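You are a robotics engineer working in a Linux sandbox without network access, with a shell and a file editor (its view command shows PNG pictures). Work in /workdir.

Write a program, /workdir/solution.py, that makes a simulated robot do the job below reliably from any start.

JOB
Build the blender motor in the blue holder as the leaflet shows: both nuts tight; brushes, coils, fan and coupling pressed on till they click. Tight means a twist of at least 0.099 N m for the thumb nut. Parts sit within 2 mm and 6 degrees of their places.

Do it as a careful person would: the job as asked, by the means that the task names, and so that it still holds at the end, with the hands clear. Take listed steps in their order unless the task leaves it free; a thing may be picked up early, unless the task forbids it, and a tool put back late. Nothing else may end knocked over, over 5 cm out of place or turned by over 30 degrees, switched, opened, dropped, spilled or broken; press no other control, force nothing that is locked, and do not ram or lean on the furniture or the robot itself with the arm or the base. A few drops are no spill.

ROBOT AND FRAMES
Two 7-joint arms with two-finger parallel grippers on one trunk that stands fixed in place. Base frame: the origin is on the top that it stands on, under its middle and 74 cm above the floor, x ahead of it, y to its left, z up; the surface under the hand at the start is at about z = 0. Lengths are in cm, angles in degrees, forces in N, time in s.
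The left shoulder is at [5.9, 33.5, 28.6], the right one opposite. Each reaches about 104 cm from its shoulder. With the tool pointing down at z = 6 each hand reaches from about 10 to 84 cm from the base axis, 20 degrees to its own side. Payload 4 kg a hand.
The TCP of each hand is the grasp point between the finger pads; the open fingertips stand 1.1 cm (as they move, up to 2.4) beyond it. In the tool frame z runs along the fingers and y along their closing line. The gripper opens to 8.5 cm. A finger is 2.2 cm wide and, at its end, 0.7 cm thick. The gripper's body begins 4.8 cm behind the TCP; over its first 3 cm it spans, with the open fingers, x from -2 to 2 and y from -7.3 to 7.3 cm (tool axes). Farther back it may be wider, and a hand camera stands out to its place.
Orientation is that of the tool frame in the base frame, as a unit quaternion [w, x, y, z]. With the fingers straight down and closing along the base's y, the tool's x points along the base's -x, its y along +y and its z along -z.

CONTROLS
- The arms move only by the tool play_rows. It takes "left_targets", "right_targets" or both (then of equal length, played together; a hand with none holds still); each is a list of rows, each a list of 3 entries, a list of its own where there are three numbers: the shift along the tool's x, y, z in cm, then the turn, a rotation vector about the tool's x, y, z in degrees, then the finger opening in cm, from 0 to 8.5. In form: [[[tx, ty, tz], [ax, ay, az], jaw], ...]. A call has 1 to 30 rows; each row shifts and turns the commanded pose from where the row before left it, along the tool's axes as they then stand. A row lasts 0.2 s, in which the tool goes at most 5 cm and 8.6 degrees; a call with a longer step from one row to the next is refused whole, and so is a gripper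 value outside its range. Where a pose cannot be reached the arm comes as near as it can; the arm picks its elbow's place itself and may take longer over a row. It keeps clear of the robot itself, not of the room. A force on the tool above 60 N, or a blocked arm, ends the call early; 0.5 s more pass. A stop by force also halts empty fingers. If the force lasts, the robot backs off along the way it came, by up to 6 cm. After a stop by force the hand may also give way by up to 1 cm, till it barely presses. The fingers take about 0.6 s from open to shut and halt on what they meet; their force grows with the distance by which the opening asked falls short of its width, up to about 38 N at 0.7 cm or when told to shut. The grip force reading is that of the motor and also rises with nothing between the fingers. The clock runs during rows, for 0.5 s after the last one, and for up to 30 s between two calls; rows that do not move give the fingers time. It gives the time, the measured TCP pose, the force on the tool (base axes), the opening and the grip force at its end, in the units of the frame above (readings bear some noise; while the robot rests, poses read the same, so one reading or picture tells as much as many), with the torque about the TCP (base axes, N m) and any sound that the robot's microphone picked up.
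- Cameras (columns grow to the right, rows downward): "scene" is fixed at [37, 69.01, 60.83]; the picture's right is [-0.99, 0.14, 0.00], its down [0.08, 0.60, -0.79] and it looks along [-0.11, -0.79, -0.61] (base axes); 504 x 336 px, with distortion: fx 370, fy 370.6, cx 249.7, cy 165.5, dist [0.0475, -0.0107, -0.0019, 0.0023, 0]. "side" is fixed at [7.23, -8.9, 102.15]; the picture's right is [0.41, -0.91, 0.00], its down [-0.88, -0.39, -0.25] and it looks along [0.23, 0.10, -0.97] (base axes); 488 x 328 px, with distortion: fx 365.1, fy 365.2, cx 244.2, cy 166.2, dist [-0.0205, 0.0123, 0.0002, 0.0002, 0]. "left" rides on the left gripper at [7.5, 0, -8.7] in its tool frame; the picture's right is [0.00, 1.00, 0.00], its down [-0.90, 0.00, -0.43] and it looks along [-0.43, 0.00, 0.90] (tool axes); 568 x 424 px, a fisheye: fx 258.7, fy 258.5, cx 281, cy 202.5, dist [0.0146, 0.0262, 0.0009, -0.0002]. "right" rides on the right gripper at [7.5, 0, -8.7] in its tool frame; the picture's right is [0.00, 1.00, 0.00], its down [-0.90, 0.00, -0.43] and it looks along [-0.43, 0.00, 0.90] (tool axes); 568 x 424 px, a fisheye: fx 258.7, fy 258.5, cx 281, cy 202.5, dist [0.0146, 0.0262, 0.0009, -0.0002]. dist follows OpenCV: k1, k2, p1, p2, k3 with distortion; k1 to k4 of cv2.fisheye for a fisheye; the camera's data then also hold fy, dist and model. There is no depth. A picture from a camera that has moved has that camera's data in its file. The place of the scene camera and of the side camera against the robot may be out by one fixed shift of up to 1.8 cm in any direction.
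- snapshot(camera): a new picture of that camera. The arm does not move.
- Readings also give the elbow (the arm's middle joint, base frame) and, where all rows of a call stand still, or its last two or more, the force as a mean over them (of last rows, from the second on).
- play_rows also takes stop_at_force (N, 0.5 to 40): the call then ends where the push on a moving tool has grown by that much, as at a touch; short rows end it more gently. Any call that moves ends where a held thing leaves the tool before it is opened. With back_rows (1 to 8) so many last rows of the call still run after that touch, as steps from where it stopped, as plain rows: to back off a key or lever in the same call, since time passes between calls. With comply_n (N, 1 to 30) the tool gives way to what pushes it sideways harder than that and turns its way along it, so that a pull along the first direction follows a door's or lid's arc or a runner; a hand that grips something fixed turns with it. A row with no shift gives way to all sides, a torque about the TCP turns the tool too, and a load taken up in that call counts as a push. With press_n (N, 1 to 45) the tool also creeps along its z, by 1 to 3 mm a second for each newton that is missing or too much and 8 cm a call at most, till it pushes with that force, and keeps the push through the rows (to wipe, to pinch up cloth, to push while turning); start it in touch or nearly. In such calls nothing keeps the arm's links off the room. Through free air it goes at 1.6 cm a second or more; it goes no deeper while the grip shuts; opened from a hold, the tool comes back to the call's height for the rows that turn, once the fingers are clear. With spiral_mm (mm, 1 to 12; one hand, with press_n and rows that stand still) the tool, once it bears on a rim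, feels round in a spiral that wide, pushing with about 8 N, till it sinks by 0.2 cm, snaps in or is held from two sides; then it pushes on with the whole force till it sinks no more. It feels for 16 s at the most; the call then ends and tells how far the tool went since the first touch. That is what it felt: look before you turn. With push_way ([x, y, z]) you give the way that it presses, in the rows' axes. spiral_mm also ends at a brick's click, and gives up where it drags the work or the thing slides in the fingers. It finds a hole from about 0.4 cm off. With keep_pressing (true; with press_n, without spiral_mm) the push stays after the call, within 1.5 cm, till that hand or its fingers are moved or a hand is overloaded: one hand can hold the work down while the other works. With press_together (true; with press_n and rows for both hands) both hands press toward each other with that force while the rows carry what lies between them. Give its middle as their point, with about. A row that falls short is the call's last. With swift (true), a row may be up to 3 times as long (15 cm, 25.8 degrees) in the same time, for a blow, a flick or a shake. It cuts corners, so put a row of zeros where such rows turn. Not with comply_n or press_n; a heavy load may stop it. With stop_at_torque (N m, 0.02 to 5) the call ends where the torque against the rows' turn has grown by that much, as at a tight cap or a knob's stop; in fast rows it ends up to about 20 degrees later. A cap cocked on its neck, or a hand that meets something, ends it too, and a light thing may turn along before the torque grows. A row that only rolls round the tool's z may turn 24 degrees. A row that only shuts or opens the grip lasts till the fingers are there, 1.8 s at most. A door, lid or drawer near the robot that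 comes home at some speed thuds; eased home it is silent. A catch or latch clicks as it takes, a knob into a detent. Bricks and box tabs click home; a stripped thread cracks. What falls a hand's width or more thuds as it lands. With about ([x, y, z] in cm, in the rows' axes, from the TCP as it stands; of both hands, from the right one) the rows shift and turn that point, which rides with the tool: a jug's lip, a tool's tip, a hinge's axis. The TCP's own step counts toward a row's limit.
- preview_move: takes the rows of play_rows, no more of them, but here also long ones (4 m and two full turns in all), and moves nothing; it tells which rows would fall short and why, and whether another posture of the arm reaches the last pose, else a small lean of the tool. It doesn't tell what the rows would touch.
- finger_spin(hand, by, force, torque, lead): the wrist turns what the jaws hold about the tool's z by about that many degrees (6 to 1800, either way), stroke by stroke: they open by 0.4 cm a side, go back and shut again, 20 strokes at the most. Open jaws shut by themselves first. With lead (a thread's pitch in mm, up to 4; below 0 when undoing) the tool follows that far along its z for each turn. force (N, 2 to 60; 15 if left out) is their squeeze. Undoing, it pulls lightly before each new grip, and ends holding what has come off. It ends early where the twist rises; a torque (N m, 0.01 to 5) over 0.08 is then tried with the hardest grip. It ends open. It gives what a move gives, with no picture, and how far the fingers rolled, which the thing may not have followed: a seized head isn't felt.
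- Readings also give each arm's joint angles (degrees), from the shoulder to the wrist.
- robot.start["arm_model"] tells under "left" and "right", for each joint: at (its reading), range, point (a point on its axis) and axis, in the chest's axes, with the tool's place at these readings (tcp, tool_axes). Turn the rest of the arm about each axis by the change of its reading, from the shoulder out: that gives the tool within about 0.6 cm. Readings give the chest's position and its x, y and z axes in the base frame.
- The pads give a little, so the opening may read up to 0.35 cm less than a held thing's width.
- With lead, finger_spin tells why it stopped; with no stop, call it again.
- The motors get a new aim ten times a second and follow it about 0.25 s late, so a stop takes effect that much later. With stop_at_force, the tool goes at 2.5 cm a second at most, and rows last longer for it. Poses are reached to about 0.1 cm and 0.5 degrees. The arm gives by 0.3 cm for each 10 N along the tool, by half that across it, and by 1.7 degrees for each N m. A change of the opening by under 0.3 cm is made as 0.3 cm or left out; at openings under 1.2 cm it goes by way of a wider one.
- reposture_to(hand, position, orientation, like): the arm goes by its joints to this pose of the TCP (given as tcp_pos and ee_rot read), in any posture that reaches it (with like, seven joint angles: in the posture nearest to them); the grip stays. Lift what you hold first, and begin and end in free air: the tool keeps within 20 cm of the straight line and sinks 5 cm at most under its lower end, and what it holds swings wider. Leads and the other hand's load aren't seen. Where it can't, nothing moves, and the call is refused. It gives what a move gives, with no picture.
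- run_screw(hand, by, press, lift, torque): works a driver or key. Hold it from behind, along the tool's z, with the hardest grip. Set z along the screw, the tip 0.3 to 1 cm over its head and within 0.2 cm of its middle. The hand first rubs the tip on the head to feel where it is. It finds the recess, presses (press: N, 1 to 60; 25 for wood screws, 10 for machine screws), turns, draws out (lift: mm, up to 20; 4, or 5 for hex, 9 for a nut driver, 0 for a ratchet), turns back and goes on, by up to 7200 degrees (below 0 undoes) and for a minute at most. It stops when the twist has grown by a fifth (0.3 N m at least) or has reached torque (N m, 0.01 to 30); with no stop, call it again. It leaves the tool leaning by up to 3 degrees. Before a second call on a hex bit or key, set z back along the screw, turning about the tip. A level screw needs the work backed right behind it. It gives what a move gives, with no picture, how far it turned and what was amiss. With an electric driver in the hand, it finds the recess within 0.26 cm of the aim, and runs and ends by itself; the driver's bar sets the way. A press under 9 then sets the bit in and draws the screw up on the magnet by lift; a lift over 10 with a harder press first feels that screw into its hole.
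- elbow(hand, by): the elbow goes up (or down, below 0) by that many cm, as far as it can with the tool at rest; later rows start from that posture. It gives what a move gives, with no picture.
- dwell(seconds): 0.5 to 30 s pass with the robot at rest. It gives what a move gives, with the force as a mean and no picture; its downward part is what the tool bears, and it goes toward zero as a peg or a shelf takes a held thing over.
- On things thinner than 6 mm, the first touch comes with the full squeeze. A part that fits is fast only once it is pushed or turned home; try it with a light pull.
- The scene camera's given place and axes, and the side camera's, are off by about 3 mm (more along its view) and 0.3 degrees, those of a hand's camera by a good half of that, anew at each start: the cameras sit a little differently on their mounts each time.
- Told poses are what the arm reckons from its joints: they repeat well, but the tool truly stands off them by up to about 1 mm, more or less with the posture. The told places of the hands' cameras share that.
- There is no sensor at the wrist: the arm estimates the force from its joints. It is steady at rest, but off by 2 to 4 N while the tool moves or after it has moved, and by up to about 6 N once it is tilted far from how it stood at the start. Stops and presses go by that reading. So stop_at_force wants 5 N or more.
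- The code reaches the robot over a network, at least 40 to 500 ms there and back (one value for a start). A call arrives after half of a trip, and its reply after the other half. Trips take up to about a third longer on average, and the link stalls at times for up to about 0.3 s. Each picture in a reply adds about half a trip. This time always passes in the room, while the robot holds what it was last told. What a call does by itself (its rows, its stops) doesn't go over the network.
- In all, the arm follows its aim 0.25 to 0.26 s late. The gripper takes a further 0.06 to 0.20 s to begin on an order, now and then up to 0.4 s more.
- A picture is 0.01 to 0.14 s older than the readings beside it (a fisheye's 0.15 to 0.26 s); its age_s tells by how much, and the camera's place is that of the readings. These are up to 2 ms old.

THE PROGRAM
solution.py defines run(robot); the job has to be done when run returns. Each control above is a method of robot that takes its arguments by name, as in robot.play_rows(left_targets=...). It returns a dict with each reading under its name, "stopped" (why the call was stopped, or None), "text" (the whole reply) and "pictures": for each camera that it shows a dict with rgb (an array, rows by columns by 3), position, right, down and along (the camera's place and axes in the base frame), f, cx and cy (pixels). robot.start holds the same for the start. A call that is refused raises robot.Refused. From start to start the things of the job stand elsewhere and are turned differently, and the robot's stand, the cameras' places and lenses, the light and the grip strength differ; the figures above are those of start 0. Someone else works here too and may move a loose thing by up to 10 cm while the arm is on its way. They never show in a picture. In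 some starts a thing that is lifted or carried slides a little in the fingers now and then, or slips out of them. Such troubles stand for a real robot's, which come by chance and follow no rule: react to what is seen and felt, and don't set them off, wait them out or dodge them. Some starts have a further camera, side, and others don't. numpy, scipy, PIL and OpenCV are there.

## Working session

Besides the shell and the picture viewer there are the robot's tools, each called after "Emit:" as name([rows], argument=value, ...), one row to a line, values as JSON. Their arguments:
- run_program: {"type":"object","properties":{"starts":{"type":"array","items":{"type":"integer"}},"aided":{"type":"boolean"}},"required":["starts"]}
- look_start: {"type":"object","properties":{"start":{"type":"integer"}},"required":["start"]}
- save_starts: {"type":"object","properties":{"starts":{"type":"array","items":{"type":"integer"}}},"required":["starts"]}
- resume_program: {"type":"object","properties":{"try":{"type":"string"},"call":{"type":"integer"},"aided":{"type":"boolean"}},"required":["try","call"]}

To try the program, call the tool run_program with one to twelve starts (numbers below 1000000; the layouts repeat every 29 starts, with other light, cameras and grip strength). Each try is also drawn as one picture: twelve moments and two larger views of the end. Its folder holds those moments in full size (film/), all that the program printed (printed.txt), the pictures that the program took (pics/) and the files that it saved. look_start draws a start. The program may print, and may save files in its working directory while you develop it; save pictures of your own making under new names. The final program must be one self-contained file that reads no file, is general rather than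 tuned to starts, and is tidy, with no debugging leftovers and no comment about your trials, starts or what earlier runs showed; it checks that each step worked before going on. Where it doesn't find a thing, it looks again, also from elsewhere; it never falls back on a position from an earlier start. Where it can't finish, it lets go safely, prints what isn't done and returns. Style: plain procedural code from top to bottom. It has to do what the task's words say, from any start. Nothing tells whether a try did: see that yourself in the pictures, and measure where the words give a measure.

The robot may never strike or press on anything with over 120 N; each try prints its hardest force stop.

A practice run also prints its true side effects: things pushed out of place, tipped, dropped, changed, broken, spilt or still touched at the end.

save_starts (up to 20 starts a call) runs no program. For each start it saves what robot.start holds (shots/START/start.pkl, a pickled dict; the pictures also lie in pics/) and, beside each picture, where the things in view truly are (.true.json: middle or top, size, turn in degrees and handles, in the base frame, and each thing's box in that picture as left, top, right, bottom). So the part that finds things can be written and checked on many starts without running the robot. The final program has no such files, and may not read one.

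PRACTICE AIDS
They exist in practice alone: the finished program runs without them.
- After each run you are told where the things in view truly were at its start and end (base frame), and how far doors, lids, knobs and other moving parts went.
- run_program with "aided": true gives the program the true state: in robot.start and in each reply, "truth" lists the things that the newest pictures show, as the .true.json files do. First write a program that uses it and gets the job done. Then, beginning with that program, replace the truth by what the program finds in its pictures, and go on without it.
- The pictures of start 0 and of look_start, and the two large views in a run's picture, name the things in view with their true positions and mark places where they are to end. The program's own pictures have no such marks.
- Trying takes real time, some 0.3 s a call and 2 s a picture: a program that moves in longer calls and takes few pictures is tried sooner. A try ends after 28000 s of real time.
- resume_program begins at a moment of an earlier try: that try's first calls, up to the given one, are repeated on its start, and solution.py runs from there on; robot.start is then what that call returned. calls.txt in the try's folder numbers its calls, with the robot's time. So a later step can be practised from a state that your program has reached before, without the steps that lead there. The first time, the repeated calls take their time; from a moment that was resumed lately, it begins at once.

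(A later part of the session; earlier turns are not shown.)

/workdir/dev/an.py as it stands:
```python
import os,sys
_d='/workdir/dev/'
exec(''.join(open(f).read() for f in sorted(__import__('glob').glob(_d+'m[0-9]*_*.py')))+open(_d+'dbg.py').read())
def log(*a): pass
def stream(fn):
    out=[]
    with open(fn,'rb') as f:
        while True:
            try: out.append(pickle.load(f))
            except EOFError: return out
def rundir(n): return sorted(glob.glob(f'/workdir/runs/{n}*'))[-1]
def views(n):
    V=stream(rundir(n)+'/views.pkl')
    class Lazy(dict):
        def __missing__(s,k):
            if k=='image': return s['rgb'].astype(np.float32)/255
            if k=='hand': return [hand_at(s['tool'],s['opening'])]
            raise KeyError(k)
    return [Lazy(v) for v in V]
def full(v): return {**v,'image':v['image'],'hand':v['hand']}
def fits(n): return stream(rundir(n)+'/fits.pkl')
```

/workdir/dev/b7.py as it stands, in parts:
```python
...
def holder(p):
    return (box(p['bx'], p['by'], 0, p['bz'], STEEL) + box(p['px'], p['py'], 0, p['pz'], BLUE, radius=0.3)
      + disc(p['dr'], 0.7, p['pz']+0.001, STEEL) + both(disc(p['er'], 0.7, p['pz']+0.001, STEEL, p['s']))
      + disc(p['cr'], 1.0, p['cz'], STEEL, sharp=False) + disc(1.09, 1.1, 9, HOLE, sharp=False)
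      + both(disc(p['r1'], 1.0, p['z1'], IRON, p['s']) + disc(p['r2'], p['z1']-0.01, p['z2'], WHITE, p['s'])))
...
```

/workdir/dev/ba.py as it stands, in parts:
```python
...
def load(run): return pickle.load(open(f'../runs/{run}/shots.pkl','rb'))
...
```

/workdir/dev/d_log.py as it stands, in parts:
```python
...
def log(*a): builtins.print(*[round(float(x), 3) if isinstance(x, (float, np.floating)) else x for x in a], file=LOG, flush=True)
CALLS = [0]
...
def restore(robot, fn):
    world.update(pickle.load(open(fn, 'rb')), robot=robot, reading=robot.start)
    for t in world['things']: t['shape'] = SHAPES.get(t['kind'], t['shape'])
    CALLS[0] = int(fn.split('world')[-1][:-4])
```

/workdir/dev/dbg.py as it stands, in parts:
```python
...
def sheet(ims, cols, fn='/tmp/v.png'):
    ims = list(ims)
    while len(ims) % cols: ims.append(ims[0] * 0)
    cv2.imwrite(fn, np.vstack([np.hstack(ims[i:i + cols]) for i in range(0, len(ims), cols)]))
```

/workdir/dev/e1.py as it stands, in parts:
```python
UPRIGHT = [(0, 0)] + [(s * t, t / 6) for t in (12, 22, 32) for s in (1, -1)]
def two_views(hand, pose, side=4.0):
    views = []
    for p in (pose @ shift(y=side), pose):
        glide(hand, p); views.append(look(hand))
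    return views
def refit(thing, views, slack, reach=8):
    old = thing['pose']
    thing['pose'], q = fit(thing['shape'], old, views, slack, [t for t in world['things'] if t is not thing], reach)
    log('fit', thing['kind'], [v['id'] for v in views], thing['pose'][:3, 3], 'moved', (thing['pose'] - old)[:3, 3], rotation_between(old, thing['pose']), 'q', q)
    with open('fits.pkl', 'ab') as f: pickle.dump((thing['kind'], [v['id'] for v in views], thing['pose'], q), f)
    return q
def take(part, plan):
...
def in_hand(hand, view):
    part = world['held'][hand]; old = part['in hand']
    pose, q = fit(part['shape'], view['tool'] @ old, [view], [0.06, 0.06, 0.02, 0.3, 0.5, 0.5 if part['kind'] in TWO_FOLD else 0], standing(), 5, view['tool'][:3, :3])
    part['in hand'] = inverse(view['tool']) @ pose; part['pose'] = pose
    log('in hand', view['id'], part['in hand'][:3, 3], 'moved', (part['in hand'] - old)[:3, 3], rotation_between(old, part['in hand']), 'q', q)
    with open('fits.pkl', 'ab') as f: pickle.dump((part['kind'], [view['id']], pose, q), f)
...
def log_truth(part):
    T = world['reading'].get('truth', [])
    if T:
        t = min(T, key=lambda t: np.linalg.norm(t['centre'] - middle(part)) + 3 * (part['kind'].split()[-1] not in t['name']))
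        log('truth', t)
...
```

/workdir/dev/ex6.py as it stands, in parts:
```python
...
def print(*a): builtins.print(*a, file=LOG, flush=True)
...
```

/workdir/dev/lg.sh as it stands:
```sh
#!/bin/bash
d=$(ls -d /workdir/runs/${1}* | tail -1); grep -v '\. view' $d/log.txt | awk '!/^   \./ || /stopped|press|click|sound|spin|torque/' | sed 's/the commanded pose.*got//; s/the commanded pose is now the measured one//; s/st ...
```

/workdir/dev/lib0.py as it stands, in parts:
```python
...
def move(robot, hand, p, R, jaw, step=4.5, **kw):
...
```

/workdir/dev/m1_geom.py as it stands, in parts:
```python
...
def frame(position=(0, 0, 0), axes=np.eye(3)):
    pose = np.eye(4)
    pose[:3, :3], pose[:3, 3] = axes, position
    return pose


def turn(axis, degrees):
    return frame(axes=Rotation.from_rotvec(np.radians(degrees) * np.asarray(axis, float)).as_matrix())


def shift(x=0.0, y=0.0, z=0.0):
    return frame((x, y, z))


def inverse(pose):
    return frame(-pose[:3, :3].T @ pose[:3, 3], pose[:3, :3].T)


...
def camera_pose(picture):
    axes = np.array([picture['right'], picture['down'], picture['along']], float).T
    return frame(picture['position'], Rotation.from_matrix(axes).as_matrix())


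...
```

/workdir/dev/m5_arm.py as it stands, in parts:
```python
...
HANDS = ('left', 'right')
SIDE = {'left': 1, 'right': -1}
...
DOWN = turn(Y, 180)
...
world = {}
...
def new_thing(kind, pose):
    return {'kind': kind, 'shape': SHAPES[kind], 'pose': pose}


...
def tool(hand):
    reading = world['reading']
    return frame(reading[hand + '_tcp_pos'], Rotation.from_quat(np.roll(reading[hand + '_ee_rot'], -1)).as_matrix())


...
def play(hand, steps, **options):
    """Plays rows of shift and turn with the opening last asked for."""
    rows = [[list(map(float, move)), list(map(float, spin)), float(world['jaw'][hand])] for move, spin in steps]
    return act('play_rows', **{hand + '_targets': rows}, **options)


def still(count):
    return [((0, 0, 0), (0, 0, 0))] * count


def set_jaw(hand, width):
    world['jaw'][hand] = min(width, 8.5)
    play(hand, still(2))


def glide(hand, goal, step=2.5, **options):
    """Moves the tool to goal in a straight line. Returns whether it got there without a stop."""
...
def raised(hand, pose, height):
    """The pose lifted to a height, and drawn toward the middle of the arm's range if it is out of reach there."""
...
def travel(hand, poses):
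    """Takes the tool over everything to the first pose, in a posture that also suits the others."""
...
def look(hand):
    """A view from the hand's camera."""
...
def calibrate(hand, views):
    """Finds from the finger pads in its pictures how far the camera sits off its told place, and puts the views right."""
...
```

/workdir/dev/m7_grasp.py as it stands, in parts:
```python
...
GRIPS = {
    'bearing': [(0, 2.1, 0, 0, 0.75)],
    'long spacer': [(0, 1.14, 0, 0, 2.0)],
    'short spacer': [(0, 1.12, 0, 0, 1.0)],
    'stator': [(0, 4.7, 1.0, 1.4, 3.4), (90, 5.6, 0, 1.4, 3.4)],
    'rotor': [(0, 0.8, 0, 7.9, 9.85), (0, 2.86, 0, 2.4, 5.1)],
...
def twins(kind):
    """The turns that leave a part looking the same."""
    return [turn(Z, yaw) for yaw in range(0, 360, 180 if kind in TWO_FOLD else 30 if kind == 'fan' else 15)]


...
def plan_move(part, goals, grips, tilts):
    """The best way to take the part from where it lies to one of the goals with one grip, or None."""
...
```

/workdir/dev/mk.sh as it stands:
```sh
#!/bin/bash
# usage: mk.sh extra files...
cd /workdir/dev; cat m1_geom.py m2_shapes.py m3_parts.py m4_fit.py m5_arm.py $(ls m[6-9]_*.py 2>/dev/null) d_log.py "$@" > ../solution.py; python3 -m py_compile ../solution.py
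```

```bash
cd /workdir/dev; ./lg.sh 019 200 | grep -v '^left_\|^chest' | grep -v '^   \.' | tail -70;  ls ../runs/019*/*.pkl | sed 's/.*world//' | tr '\n' ' '
```

```text
stroke 0 355 yaw 29.9 [-0.03, 0.4, 0.12] [2.0, 0.6, 0.5] 1.4 None [] -128.0 9.0
stroke 0 357 yaw 19.9 [-0.13, 0.15, 0.14] [0.8, 1.1, 0.8] 1.4 None [] -138.0 9.0
stroke 0 359 yaw 9.8 [-0.05, 0.03, 0.16] [0.4, 0.6, 1.6] 1.4 None [] -148.0 9.0
stroke 0 361 yaw -0.2 [-0.24, 0.18, 0.09] [1.0, 2.1, -0.2] 1.4 None [] -158.0 9.0
stroke 0 363 yaw -10.0 [0.0, 0.13, 0.07] [-0.3, 1.2, 0.4] 1.4 None [] -168.0 9.0
stroke 0 365 yaw -20.0 [-0.09, -0.04, 0.01] [-0.3, 1.5, -0.6] 1.4 None [] -178.0 9.0
stroke 0 367 yaw -30.3 [-0.01, -0.14, 0.09] [0.1, 0.7, -0.1] 1.4 None [] 171.0 9.0
stroke 0 369 yaw -40.0 [-0.04, -0.17, 0.12] [1.2, 0.5, 0.1] 1.4 None [] 162.0 9.0
stroke 1 372 yaw 29.9 [0.02, -0.13, 0.09] [2.1, -0.2, 0.3] 1.36 None [] 152.0 9.0
stroke 1 374 yaw 19.8 [-0.11, -0.02, 0.11] [0.5, 1.2, 0.9] 1.36 None [] 142.0 9.0
stroke 1 376 yaw 9.8 [-0.16, -0.1, -0.03] [-0.3, 1.2, 0.3] 1.36 None [] 132.0 9.0
stroke 1 378 yaw -0.1 [0.02, -0.11, -0.1] [-0.8, 0.9, 0.3] 1.36 None [] 122.0 9.0
stroke 1 380 yaw -10.2 [-0.17, 0.25, -0.09] [1.4, 1.9, 0.9] 1.36 None [] 112.0 9.0
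stroke 1 382 yaw -20.3 [-0.08, 0.05, -0.07] [1.0, 1.5, -0.2] 1.36 None [] 102.0 9.0
stroke 1 384 yaw -29.9 [-0.13, 0.22, -0.02] [0.9, 0.5, 1.1] 1.36 None [] 93.0 9.0
stroke 1 386 yaw -40.3 [-0.23, 0.15, -0.03] [1.5, 1.7, -0.8] 1.32 None [] 91.0 9.0
stroke 2 389 yaw 29.8 [0.07, 0.11, 0.1] [0.7, 0.9, 0.9] 1.27 None [] 76.0 9.0
stroke 2 391 yaw 20.0 [-0.04, 0.18, -0.02] [0.8, 1.5, 0.5] 1.27 None [] 66.0 9.0
stroke 2 393 yaw 9.8 [-0.11, 0.09, -0.05] [-0.1, 1.9, 0.2] 1.27 None [] 56.0 9.0
stroke 2 395 yaw -0.1 [-0.23, 0.12, 0.02] [0.1, 2.6, 0.0] 1.27 None [] 46.0 9.0
stroke 2 397 yaw -10.2 [-0.14, -0.04, 0.04] [0.5, 1.8, -0.2] 1.27 None [] 36.0 9.0
stroke 2 399 yaw -19.9 [-0.11, -0.14, 0.0] [0.0, 0.9, 0.3] 1.27 None [] 26.0 9.0
stroke 2 401 yaw -30.1 [-0.11, 0.06, -0.02] [0.4, 0.8, -0.8] 1.27 None [] 16.0 9.0
stroke 2 403 yaw -40.1 [-0.19, 0.09, 0.04] [1.6, 1.9, 0.2] 1.27 None [] 6.0 9.0
stroke 3 406 yaw 29.9 [0.05, 0.04, 0.11] [0.5, 0.2, 0.0] 1.36 None [] -4.0 9.0
stroke 3 408 yaw 20.0 [-0.14, 0.05, 0.06] [1.0, 1.5, -0.8] 1.36 None [] -14.0 9.0
stroke 3 410 yaw 9.9 [-0.22, 0.25, 0.17] [1.9, 1.6, 0.3] 1.36 None [] -24.0 9.0
stroke 3 412 yaw -0.1 [-0.08, -0.01, 0.21] [0.5, 1.2, 0.2] 1.36 None [] -34.0 9.0
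stroke 3 414 yaw -10.0 [-0.21, -0.1, 0.17] [0.1, 2.1, -1.3] 1.36 None [] -44.0 9.0
stroke 3 416 yaw -20.0 [-0.13, -0.14, 0.16] [0.0, 0.7, -0.6] 1.36 None [] -54.0 9.0
stroke 3 418 yaw -30.0 [-0.06, -0.15, 0.26] [-0.5, 1.1, 0.1] 1.36 None [] -64.0 9.0
stroke 3 420 yaw -40.1 [-0.02, -0.06, 0.18] [0.5, 1.3, -0.4] 1.36 None [] -74.0 9.0
stroke 4 423 yaw 30.0 [0.14, -0.19, 0.06] [0.0, -1.2, -0.3] 1.36 None [] -74.0 9.0
stroke 4 425 yaw 19.8 [-0.27, 0.2, 0.03] [0.5, -0.4, 0.3] 1.32 None [] -74.0 9.0
stroke 4 427 yaw 10.2 [-0.15, -0.08, 0.17] [0.5, 0.8, -1.2] 1.32 None [] -78.0 9.0
stroke 4 429 yaw 0.2 [-0.06, -0.02, 0.22] [0.6, 1.0, 0.1] 1.32 None [] -87.0 9.0
stroke 4 431 yaw -10.0 [-0.28, 0.12, 0.3] [0.5, 2.0, -0.2] 1.32 None [] -95.0 9.0
stroke 4 433 yaw -20.0 [-0.3, 0.05, 0.3] [0.9, 1.5, -0.1] 1.36 None [] -97.0 9.0
stroke 4 435 yaw -29.9 [0.03, 0.19, 0.22] [0.7, 2.1, 0.1] 1.4 None [] -98.0 9.0
stroke 4 437 yaw -40.2 [-0.07, 0.27, 0.1] [0.8, 1.8, -0.2] 1.36 None [] -98.0 9.0
stroke 5 440 yaw 30.1 [-0.12, 0.11, 0.36] [1.0, 0.6, -0.3] 1.32 None [] -99.0 9.0
stroke 5 442 yaw 20.1 [-0.04, 0.03, 0.21] [2.8, 0.9, -0.4] 1.4 None [] -100.0 9.0
stroke 5 444 yaw 10.1 [-0.08, 0.09, 0.18] [1.4, 1.5, -0.5] 1.4 None [] -100.0 9.0
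stroke 5 446 yaw -0.1 [-0.2, 0.11, 0.2] [2.6, 1.3, -0.4] 1.36 None [] -99.0 9.0
stroke 5 448 yaw -9.9 [-0.1, -0.05, 0.15] [-0.6, 0.5, -1.2] 1.27 None [] -100.0 9.0
stroke 5 450 yaw -19.5 [-0.01, 0.21, 0.25] [0.9, 0.4, -0.7] 1.36 None [] -101.0 9.0
stroke 5 452 yaw -30.0 [0.04, 0.31, 0.18] [1.4, 0.8, -1.2] 1.4 None [] -102.0 9.0
stroke 5 454 yaw -40.1 [0.0, 0.18, 0.22] [0.8, 2.7, 0.0] 1.4 None [] -102.0 9.0
stroke 6 457 yaw 30.3 [-0.16, 0.0, 0.25] [2.5, 0.5, 0.1] 1.32 None [] -102.0 9.0
stroke 6 459 yaw 20.4 [-0.13, 0.15, 0.31] [0.9, 1.1, -0.6] 1.36 None [] -103.0 9.0
stroke 6 461 yaw 9.8 [-0.15, 0.11, 0.24] [2.2, 0.3, -0.1] 1.4 None [] -103.0 9.0
stroke 6 463 yaw -0.3 [-0.24, 0.06, 0.02] [0.7, -0.3, -0.1] 1.36 None [] -103.0 9.0
stroke 6 465 yaw -9.9 [-0.24, 0.03, 0.16] [0.2, 1.2, 1.1] 1.32 None [] -102.0 9.0
stroke 6 467 yaw -19.6 [-0.04, 0.27, 0.34] [1.7, 0.5, 0.4] 1.32 None [] -103.0 9.0
stroke 6 469 yaw -30.0 [-0.1, -0.04, 0.28] [-0.7, 1.3, -0.7] 1.4 None [] -104.0 9.0
stroke 6 471 yaw -40.1 [0.16, -0.01, 0.23] [0.9, 1.0, 0.6] 1.4 None [] -104.0 9.0
../runs/019_start11/views.pkl 353.pkl 370.pkl 387.pkl 404.pkl 421.pkl 438.pkl 455.pkl 
```

```bash
cd /workdir/dev
cat > e2.py <<'E'
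def save(): pickle.dump({k: v for k, v in world.items() if k != 'robot'}, open('world%d.pkl' % CALLS[0], 'wb'))
def press_test(part, plan, local, mouth):
    hand = plan['hand']; holder = world['holder']
    local = inverse(holder['pose']) @ plan['goal']
    at = lambda h: shift(z=h) @ holder['pose'] @ local @ inverse(part['in hand'])
    travel(hand, [at(mouth + 2), at(0)])
    views = two_views(hand, at(mouth + 1), 3)
    in_hand(hand, views[-1])
    refit(holder, views, [0.1, 0.1, 0.1, 0.1, 0.1, 0.3])
    glide(hand, at(mouth + 0.4)); look(hand); save()
    glide(hand, at(-0.3), 0.15, stop_at_force=5)
    log('left', (part['pose'] - holder['pose'] @ local)[:3, 3]); look(hand); log_truth(part)
    for f in (8, 12, 16, 20, 25, 30):
        r = play(hand, still(6), press_n=f, push_way=(-Z @ tool(hand)[:3, :3]).tolist())
        log('left', (part['pose'] - holder['pose'] @ local)[:3, 3])
        if 'click' in r['text']: log(r['text']); break
    look(hand); log_truth(part)
    world['aim'][hand] = frame(tool(hand)[:3, 3], world['aim'][hand][:3, :3])
    set_jaw(hand, plan['width'] + 0.7); world['held'][hand] = None
    look(hand)
    glide(hand, shift(z=4) @ world['aim'][hand])
    refit(part, [look(hand)], [0.1, 0.1, 0.2, 0.5, 0.5, 0.5]); log_truth(part); part['done'] = True; save()
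def pstep(kind, local, mouth):
    part = [t for t in world['things'] if t['kind'] == kind and not t.get('done')][0]
    goals = [world['holder']['pose'] @ local @ twin for twin in twins(kind)]
    plan = plan_move(part, goals, GRIPS[kind][:1], UPRIGHT)
    take(part, plan); press_test(part, plan, local, mouth)
E
cat > e3.py <<'E'
def run(robot):
    restore(robot, '/workdir/runs/014_start11/world268.pkl')
    pstep('fan', shift(z=10.65), 2.15)
    pstep('coupling', shift(z=11.65), 1.15)
E
./mk.sh e1.py e2.py e3.py
```

```text
(no output)
```

Emit:
resume_program(try="014_start11", call=268, aided=true)

```text
start 11: the program ran to its end; ended at 510 s after 68 calls; force stops 0; side effects: none; picture: runs/020_start11/film.png
truly, at the start (base frame, cm): wound stator middle [19.0, -8.7, 2.5], turned -1.0 degrees; wound rotor middle [49.7, 7.9, 6.7], turned -2.0 degrees; brush plate middle [29.0, -8.8, 1.3], turned -1.0 degrees; bridge bracket middle [19.1, 0.8, 1.6], turned -1.0 degrees; shaft bearing middle [62.3, -13.7, 0.8], turned -16.0 degrees; long spacer middle [68.6, -15.5, 1.4], turned -16.0 degrees; short spacer middle [74.8, -17.3, 0.9], turned -16.0 degrees; shaft bearing middle [64.0, -7.7, 0.8], turned -16.0 degrees; long spacer middle [70.3, -9.5, 1.4], turned -16.0 degrees; short spacer middle [76.5, -11.3, 0.9], turned -16.0 degrees; thumb nut middle [65.8, -1.7, 1.1], turned -16.0 degrees; carbon brush middle [28.1, 25.1, 0.6], turned 63.0 degrees; choke coil middle [26.2, 5.2, 1.4], turned -105.0 degrees; thumb nut middle [72.0, -3.5, 1.1], turned -16.0 degrees; carbon brush middle [69.8, 7.4, 0.6], turned -95.0 degrees; choke coil middle [52.3, 1.5, 0.6], turned -1.0 degrees
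truly, at the end (base frame, cm): wound stator middle [50.1, -5.0, 4.4], turned 0.0 degrees; wound rotor middle [50.0, -5.0, 6.8], turned -10.0 degrees; brush plate middle [50.1, -5.0, 6.9], turned 0.0 degrees; bridge bracket middle [50.1, -5.0, 8.2], turned 0.0 degrees; long spacer middle [52.3, -5.0, 2.1], turned -9.0 degrees; short spacer middle [52.3, -5.0, 6.2], turned 59.0 degrees; shaft bearing middle [50.0, -5.0, 9.4], turned -7.0 degrees; thumb nut middle [65.8, -1.7, 1.1], turned -16.0 degrees; carbon brush middle [28.1, 25.1, 0.6], turned 63.0 degrees; choke coil middle [26.1, 5.2, 1.4], turned -113.0 degrees; thumb nut middle [72.0, -3.5, 1.1], turned -16.0 degrees; carbon brush middle [69.8, 7.4, 0.6], turned -95.0 degrees; choke coil middle [52.3, 1.5, 0.6], turned -1.0 degrees; cooling fan middle [50.0, -5.0, 11.4], turned -25.0 degrees; star coupling middle [50.0, -5.0, 12.9], turned -14.0 degrees; front bracket middle [50.0, -5.0, 5.2], turned 0.0 degrees
```

```bash
cd /workdir/dev; ./lg.sh 020 250 | grep -v '^left_\|^chest\|^right' | sed "s/'push_way': [^]]*\]//" | tail -70;  ls ../runs/020*/*.pkl | sed 's/.*world//' | tr '\n' ' '
```

```text
plan fan ('right', array([0.95, 0.  , 0.  , 0.87]), 'yaws', 59, 30)
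fit fan [0, 1] [29.04  0.71  0.5 ] moved [ 0.04 -0.01  0.1 ] [-0.   -0.    0.23] q 0.626
fit fan [0, 1, 2] [29.04  0.72  0.49] moved [ 0.    0.01 -0.01] [-0.   -0.   -0.06] q 0.613
in hand [-0.01 -0.01  2.33] planned [0.   0.   2.29]
in hand 3 [-0.02 -0.01  2.33] moved [-0.01 -0.   -0.  ] [ 0.04 -0.42  0.  ] q 0.575
in hand 5 [-0.01 -0.02  2.33] moved [ 0.01 -0.   -0.  ] [-0.   -0.27  0.  ] q 0.546
fit holder [4, 5] [50.02 -4.99  0.07] moved [ 0.01 -0.    0.01] [-0.06 -0.01 -0.02] q 0.681
   . 291 t449 play r 20 {'stop_at_force': 5} [50.08 -5.01 13.46] F [0. 1. 1.] w 4.24 34.1   18 : TOUCH; 
left [0.06 0.04 0.41]
truth {'name': 'cooling fan', 'centre': [50.1, -5.0, 11.5], 'size': [4.2, 4.2, 1.0], 'yaw': -30.0, 'tilt': 1, 'foot_top_z': [11.0, 12.1]}
   . 293 t451 play r 6 {'press_n': 8, } [50.08 -4.96 13.43] F [-1. -0.  7.] w 4.24 34.3   
left [0.06 0.09 0.38]
   . 294 t453 play r 6 {'press_n': 12, } [50.11 -4.98 13.41] F [-1. -1. 12.] w 4.24 34.9   
left [0.1  0.07 0.36]
   . 295 t455 play r 6 {'press_n': 16, } [50.13 -4.95 13.36] F [-2. -2. 16.] w 4.24 34.9   
left [0.13 0.11 0.31]
   . 296 t457 play r 6 {'press_n': 20, } [50.17 -4.91 13.27] F [-3. -2. 19.] w 4.24 34.9   heard: snap
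left [0.17 0.15 0.22]
   . 297 t459 play r 6 {'press_n': 25, } [50.23 -4.9  13.18] F [-4. -2. 24.] w 4.24 34.6   
left [0.24 0.16 0.13]
   . 298 t460 play r 6 {'press_n': 30, } [50.27 -4.86 12.89] F [-4. -2. 29.] w 4.24 35.2   
left [ 0.29  0.2  -0.16]
truth {'name': 'cooling fan', 'centre': [50.2, -4.9, 11.4], 'size': [4.2, 4.2, 1.0], 'yaw': -30.0, 'tilt': 1, 'foot_top_z': [10.8, 11.9]}
fit fan [10] [50.13 -5.02 11.18] moved [-0.11 -0.15  0.55] [ 0.18 -0.05  0.5 ] q 0.333
truth {'name': 'cooling fan', 'centre': [50.1, -5.1, 11.4], 'size': [4.2, 4.2, 1.0], 'yaw': -25.0, 'tilt': 0, 'foot_top_z': [10.9, 11.9]}
plan coupling ('right', array([ 5.07, 12.  ,  0.  ,  0.33]), 'yaws', 29, 30)
fit coupling [11, 12] [78.2  -5.38  0.41] moved [ 0.01 -0.06  0.01] [-0.   -0.   -0.93] q 0.549
fit coupling [11, 12, 13] [78.19 -5.37  0.4 ] moved [-0.01  0.01 -0.01] [-0.   -0.   -0.09] q 0.527
in hand [-0.06 -0.01  3.17] planned [-0.11  0.    3.12]
in hand 14 [-0.06 -0.02  3.16] moved [-0.   -0.01 -0.  ] [-0.02 -0.07  0.  ] q 0.487
in hand 16 [-0.06 -0.02  3.16] moved [-0.  0. -0.] [-0.05 -0.18  0.01] q 0.496
fit holder [15, 16] [49.99 -5.01  0.08] moved [-0.03 -0.02  0.01] [-0.01  0.03  0.04] q 0.724
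   . 324 t494 play r 14 {'stop_at_force': 5} [49.58 -5.29 15.78] F [0. 1. 1.] w 1.92 34.6   8 : TOUCH; 
left [0.1  0.08 0.94]
truth {'name': 'star coupling', 'centre': [50.1, -4.9, 13.6], 'size': [2.0, 2.0, 1.8], 'yaw': -14.0, 'tilt': 0, 'foot_top_z': [12.7, 14.5]}
   . 326 t496 play r 6 {'press_n': 8, } [49.55 -5.31 15.68] F [1. 1. 7.] w 1.92 34.4   
left [0.09 0.07 0.85]
   . 327 t498 play r 6 {'press_n': 12, } [49.56 -5.27 15.63] F [ 0.  0. 12.] w 1.92 34.9   
left [0.1  0.11 0.8 ]
   . 328 t500 play r 6 {'press_n': 16, } [49.59 -5.25 15.48] F [-1. -0. 16.] w 1.92 34.3   
left [0.14 0.14 0.65]
   . 329 t502 play r 6 {'press_n': 20, } [49.6  -5.26 15.43] F [-1. -0. 20.] w 1.92 34.8   
left [0.16 0.13 0.6 ]
   . 330 t503 play r 6 {'press_n': 25, } [49.67 -5.23 15.  ] F [-4. -1. 24.] w 1.92 34.7   heard: snap
left [0.24 0.16 0.18]
   . 331 t505 play r 6 {'press_n': 30, } [49.71 -5.16 14.98] F [-6. -2. 30.] w 1.92 34.5   
left [0.29 0.24 0.16]
truth {'name': 'star coupling', 'centre': [50.3, -4.8, 12.8], 'size': [2.0, 2.0, 1.8], 'yaw': -14.0, 'tilt': 0, 'foot_top_z': [11.9, 13.7]}
fit coupling [21] [50.07 -4.98 12.1 ] moved [-0.15 -0.15  0.15] [ 0.02 -0.08  0.03] q 0.501
truth {'name': 'star coupling', 'centre': [50.0, -5.0, 12.9], 'size': [2.0, 2.0, 1.8], 'yaw': -14.0, 'tilt': 1, 'foot_top_z': [11.9, 13.8]}
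../runs/020_start11/fits.pkl ../runs/020_start11/views.pkl 290.pkl 303.pkl 323.pkl 336.pkl 
```

```bash
cd /workdir/dev
python3 - <<'E'
exec(open('ba.py').read())
R=[]
for s in range(29):
    d=pickle.load(open(f'../shots/{s}/start.pkl','rb'))
    T=[t for t in truth(s) if t['name'] in('carbon brush','choke coil')]
    print(s,np.round(d['left_tcp_pos']).astype(int),np.round(d['right_tcp_pos']).astype(int),' '.join(f"{t['name'][7 if t['name'][1]=='a' else 6]}({t['centre'][0]:.0f},{t['centre'][1]:.0f},{t['centre'][2]} t{t['tilt']})" for t in T))
E
cat > e4.py <<'E'
def run(robot):
    world.update(robot=robot, reading=robot.start, held=dict.fromkeys(HANDS), jaw=dict.fromkeys(HANDS, 8.5), mount={}, things=[new_thing('trunk', frame())])
    for h in HANDS: world['mount'][h] = inverse(tool(h)) @ camera_pose(robot.start['pictures'][h])
    world['aim'] = {h: tool(h) for h in HANDS}
    for h in HANDS:
        glide(h, raised(h, tool(h), 42), 4)
    truth = list(robot.start['truth'])
    for h in HANDS:
        V = []
        for x, y, tilt in ((20, 22, 0), (36, 14, 0), (54, 22, 0), (70, 14, 25)):
            travel(h, [shift(x, y * SIDE[h], 36) @ turn(Y, -tilt) @ turn(Z, 180) @ DOWN])
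            V.append(look(h)); truth += world['reading'].get('truth', [])
        calibrate(h, V)
    pickle.dump((truth, world['mount']), open('truth.pkl', 'wb'))
E
./mk.sh e4.py
```

```text
0 [50 22 26] [ 44 -13  34] b(35,-23,1.8 t90) c(16,13,0.6 t90) b(9,24,0.6 t90) c(10,2,0.6 t90)
1 [47 27 30] [ 44 -12  28] b(46,-15,0.6 t90) c(75,-8,0.6 t90) b(40,-4,0.6 t90) c(61,2,0.6 t90)
2 [41 22 30] [ 45 -11  30] b(52,-14,0.6 t90) c(33,5,0.6 t90) b(40,-12,0.6 t90) c(61,14,0.6 t90)
3 [54  8 36] [ 46 -37  27] b(49,-23,0.6 t90) c(91,-8,0.6 t90) b(54,-5,0.6 t90) c(37,9,0.6 t90)
4 [44 13 26] [ 46 -29  32] b(14,10,0.6 t90) c(33,-21,1.0 t90) b(20,7,0.6 t90) c(46,2,0.6 t90)
5 [49 23 28] [ 44 -13  26] b(70,1,1.0 t90) c(20,-1,1.0 t90) b(67,9,1.2 t180) c(22,-17,0.6 t90)
6 [44 33 27] [37 -9 33] b(44,24,0.6 t90) c(67,-11,0.6 t90) b(43,19,0.6 t90) c(78,14,1.0 t90)
7 [45 30 31] [ 45 -11  31] b(40,-8,0.6 t90) c(57,9,0.6 t90) b(45,-6,0.6 t90) c(4,7,0.6 t90)
8 [46 29 27] [36 -9 35] b(22,10,1.0 t90) c(74,15,1.0 t90) b(41,15,0.6 t90) c(17,-7,1.0 t90)
9 [53 30 25] [ 49 -24  33] b(38,14,0.6 t90) c(71,7,0.6 t90) b(77,-14,1.0 t90) c(71,-14,1.0 t90)
10 [42 19 31] [ 50 -22  27] b(30,41,0.6 t90) c(45,3,0.6 t90) b(45,10,0.6 t90) c(42,-27,1.0 t90)
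11 [45  9 30] [ 45 -30  31] b(28,25,0.6 t90) c(26,5,1.4 t121) b(70,7,0.6 t90) c(52,2,0.6 t90)
12 [46 -4 36] [ 38 -54  31] b(13,26,0.8 t180) c(22,-33,1.0 t90) b(40,24,0.6 t90) c(31,-30,1.0 t90)
13 [42 18 33] [ 44 -12  27] b(62,21,0.6 t90) c(28,-10,0.6 t90) b(49,13,1.2 t90) c(20,-12,0.6 t90)
14 [39 25 35] [ 45 -11  32] b(65,25,0.8 t180) c(61,10,1.0 t90) b(68,9,1.0 t90) c(47,13,0.6 t90)
15 [41 22 34] [ 43 -16  31] b(53,-13,0.6 t90) c(59,14,0.6 t90) b(84,-4,1.0 t90) c(72,-0,1.0 t90)
16 [43 16 27] [ 42 -19  35] b(92,7,0.6 t90) c(24,-3,1.0 t90) b(34,-16,0.6 t90) c(53,-19,0.6 t90)
17 [44 37 26] [45 -8 35] b(71,-11,0.6 t90) c(44,23,0.6 t90) b(69,-5,0.6 t90) c(44,2,0.6 t90)
18 [47 28 29] [ 36 -10  35] b(42,-10,0.6 t90) c(34,-13,0.6 t90) b(48,8,0.8 t180) c(56,3,0.6 t90)
19 [47 27 25] [ 43 -16  32] b(63,13,0.6 t90) c(20,-9,0.6 t90) b(40,22,0.6 t90) c(51,18,0.6 t90)
20 [49 35 27] [ 36 -10  36] b(72,-9,0.6 t90) c(39,18,0.6 t90) b(73,13,1.0 t90) c(2,13,0.6 t90)
21 [47 28 26] [ 43 -15  34] b(59,2,0.6 t90) c(51,18,0.6 t90) b(44,23,0.6 t90) c(25,-13,1.0 t90)
22 [46 28 26] [ 45 -10  25] b(42,20,0.6 t90) c(32,15,0.6 t90) b(44,-4,0.6 t90) c(10,-20,0.6 t90)
23 [42 19 27] [ 44 -15  35] b(48,21,0.6 t90) c(27,17,1.0 t90) b(15,7,0.6 t90) c(45,-6,0.6 t90)
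24 [37  7 34] [ 46 -29  29] b(12,-2,0.6 t90) c(27,-8,0.6 t90) b(19,-15,0.6 t90) c(10,-6,0.6 t90)
25 [42 19 30] [ 44 -13  26] b(37,10,0.6 t90) c(24,24,0.6 t90) b(69,-11,1.2 t43) c(32,1,1.0 t90)
26 [45  9 30] [ 44 -33  31] b(5,8,0.6 t90) c(34,-32,1.0 t90) b(25,19,2.1 t90) c(6,-15,0.6 t90)
27 [43 16 31] [ 49 -23  32] b(88,-3,0.6 t90) c(72,8,1.0 t90) b(86,-14,0.6 t90) c(23,-16,0.6 t90)
28 [50 38 32] [ 45 -10  29] b(44,23,0.6 t90) c(20,18,0.6 t90) b(49,-5,0.6 t90) c(53,-8,0.6 t90)
```

Emit:
run_program(starts=[29], aided=true)

```text
start 29: the program ran to its end; ended at 52 s after 20 calls; force stops 0; side effects: none; picture: runs/021_start29/film.png
truly, at the start (base frame, cm): wound stator middle [30.7, 28.4, 2.5], turned -88.0 degrees; wound rotor middle [34.5, -0.9, 6.7], turned -100.0 degrees; brush plate middle [31.1, 18.4, 1.3], turned -88.0 degrees; bridge bracket middle [40.2, 28.7, 1.6], turned -88.0 degrees; shaft bearing middle [29.5, -20.1, 0.8], turned -112.0 degrees; long spacer middle [27.1, -26.1, 1.4], turned -112.0 degrees; short spacer middle [24.7, -32.1, 0.9], turned -112.0 degrees; shaft bearing middle [35.2, -22.4, 0.8], turned -112.0 degrees; long spacer middle [32.8, -28.4, 1.4], turned -112.0 degrees; short spacer middle [30.4, -34.4, 0.9], turned -112.0 degrees; thumb nut middle [41.0, -24.6, 1.1], turned -112.0 degrees; carbon brush middle [35.2, -23.4, 1.8], turned -96.0 degrees; choke coil middle [15.9, 12.8, 0.6], turned 3.0 degrees; thumb nut middle [38.6, -30.7, 1.1], turned -112.0 degrees; carbon brush middle [8.8, 23.5, 0.6], turned 125.0 degrees; choke coil middle [10.3, 1.5, 0.6], turned -176.0 degrees
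truly, at the end (base frame, cm): wound rotor middle [34.5, -0.9, 6.7], turned -100.0 degrees; brush plate middle [31.1, 18.4, 1.3], turned -88.0 degrees; bridge bracket middle [40.2, 28.7, 1.6], turned -88.0 degrees; shaft bearing middle [29.5, -20.1, 0.8], turned -112.0 degrees; long spacer middle [27.1, -26.1, 1.4], turned -112.0 degrees; short spacer middle [24.7, -32.1, 0.9], turned -112.0 degrees; shaft bearing middle [35.2, -22.4, 0.8], turned -112.0 degrees; long spacer middle [32.8, -28.4, 1.4], turned -112.0 degrees; short spacer middle [30.4, -34.4, 0.9], turned -112.0 degrees; thumb nut middle [41.0, -24.6, 1.1], turned -112.0 degrees; carbon brush middle [35.2, -23.4, 1.8], turned -96.0 degrees; choke coil middle [15.9, 12.8, 0.6], turned 3.0 degrees; thumb nut middle [38.6, -30.7, 1.1], turned -112.0 degrees; carbon brush middle [8.8, 23.5, 0.6], turned 125.0 degrees; choke coil middle [10.3, 1.5, 0.6], turned -176.0 degrees; cooling fan middle [40.6, 18.7, 0.9], turned -88.0 degrees
```

```bash
cd /workdir/dev; cat ../runs/021*/log.txt | cut -c1-170; python3 - <<'E'
exec(open('an.py').read())
sheet([v['rgb'][:,:,::-1] for v in views('021')],4)
E
```

```text
   . 1 t2 play l 5  [41.22 20.3  42.05] F [-0.  1. -1.] w 8.5 0.1   
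   . 2 t3 play r 4  [ 42.56 -17.4   42.04] F [-1. -1. -1.] w 8.5 0.0   
   . 3 t9 repo r 0  [ 11.94 -66.02  42.  ] F [ 0. -0.  0.] w 8.5 0.1 [ 30 -24  79  84  23 100 152]  
   . 4 t20 repo l 0  [20.04 21.98 35.99] F [-1.  1.  1.] w 8.5 0.0 [ 26 -19  -7 111  -2  88 -32]  
   . view 0 left
   . 6 t22 repo l 0  [36.01 14.   36.01] F [-1.  2.  2.] w 8.5 0.1 [  4   8 -32  90   4  84 -37]  
   . view 1 left
   . 8 t24 repo l 0  [54.   21.99 35.93] F [-1.  1.  1.] w 8.5 0.1 [  8  26  -9  64   4  91 -16]  
   . view 2 left
   . 10 t26 repo l 0  [70.06 14.03 35.93] F [-0. -2.  2.] w 8.5 0.0 [ 24  33   7  57   4  67 -20]  
   . view 3 left
calibrate left [-0.13 -0.16 -0.08] 0.782
calibrate left [-0.14 -0.16 -0.09] 0.797
calibrate left [-0.14 -0.16 -0.09] 0.807
calibrate left [-0.14 -0.16 -0.09] 0.873
   . 12 t36 repo l 0  [12.   65.99 41.98] F [ 1.  3. -1.] w 8.5 0.1 [ 29 -23  78  85  23  99 152]  
   . 13 t46 repo r 0  [ 20.   -22.04  36.06] F [-0. -1.  1.] w 8.5 0.1 [ 25 -19  -7 111  -2  88 -32]  
   . view 4 right
   . 15 t48 repo r 0  [ 35.99 -13.98  35.95] F [-2. -2.  1.] w 8.5 0.1 [  5   8 -32  90   4  84 -37]  
   . view 5 right
   . 17 t50 repo r 0  [ 54.05 -21.99  35.93] F [-3. -1. -0.] w 8.5 0.0 [  7  26  -9  64   4  91 -16]  
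   . view 6 right
   . 19 t52 repo r 0  [ 69.96 -13.98  35.92] F [-1. -1.  0.] w 8.5 0.2 [ 24  33   7  57   4  67 -20]  
   . view 7 right
calibrate right [0.02 0.04 0.01] 0.838
calibrate right [0.02 0.05 0.  ] 0.842
calibrate right [0.02 0.04 0.01] 0.813
calibrate right [0.02 0.05 0.01] 0.895
```

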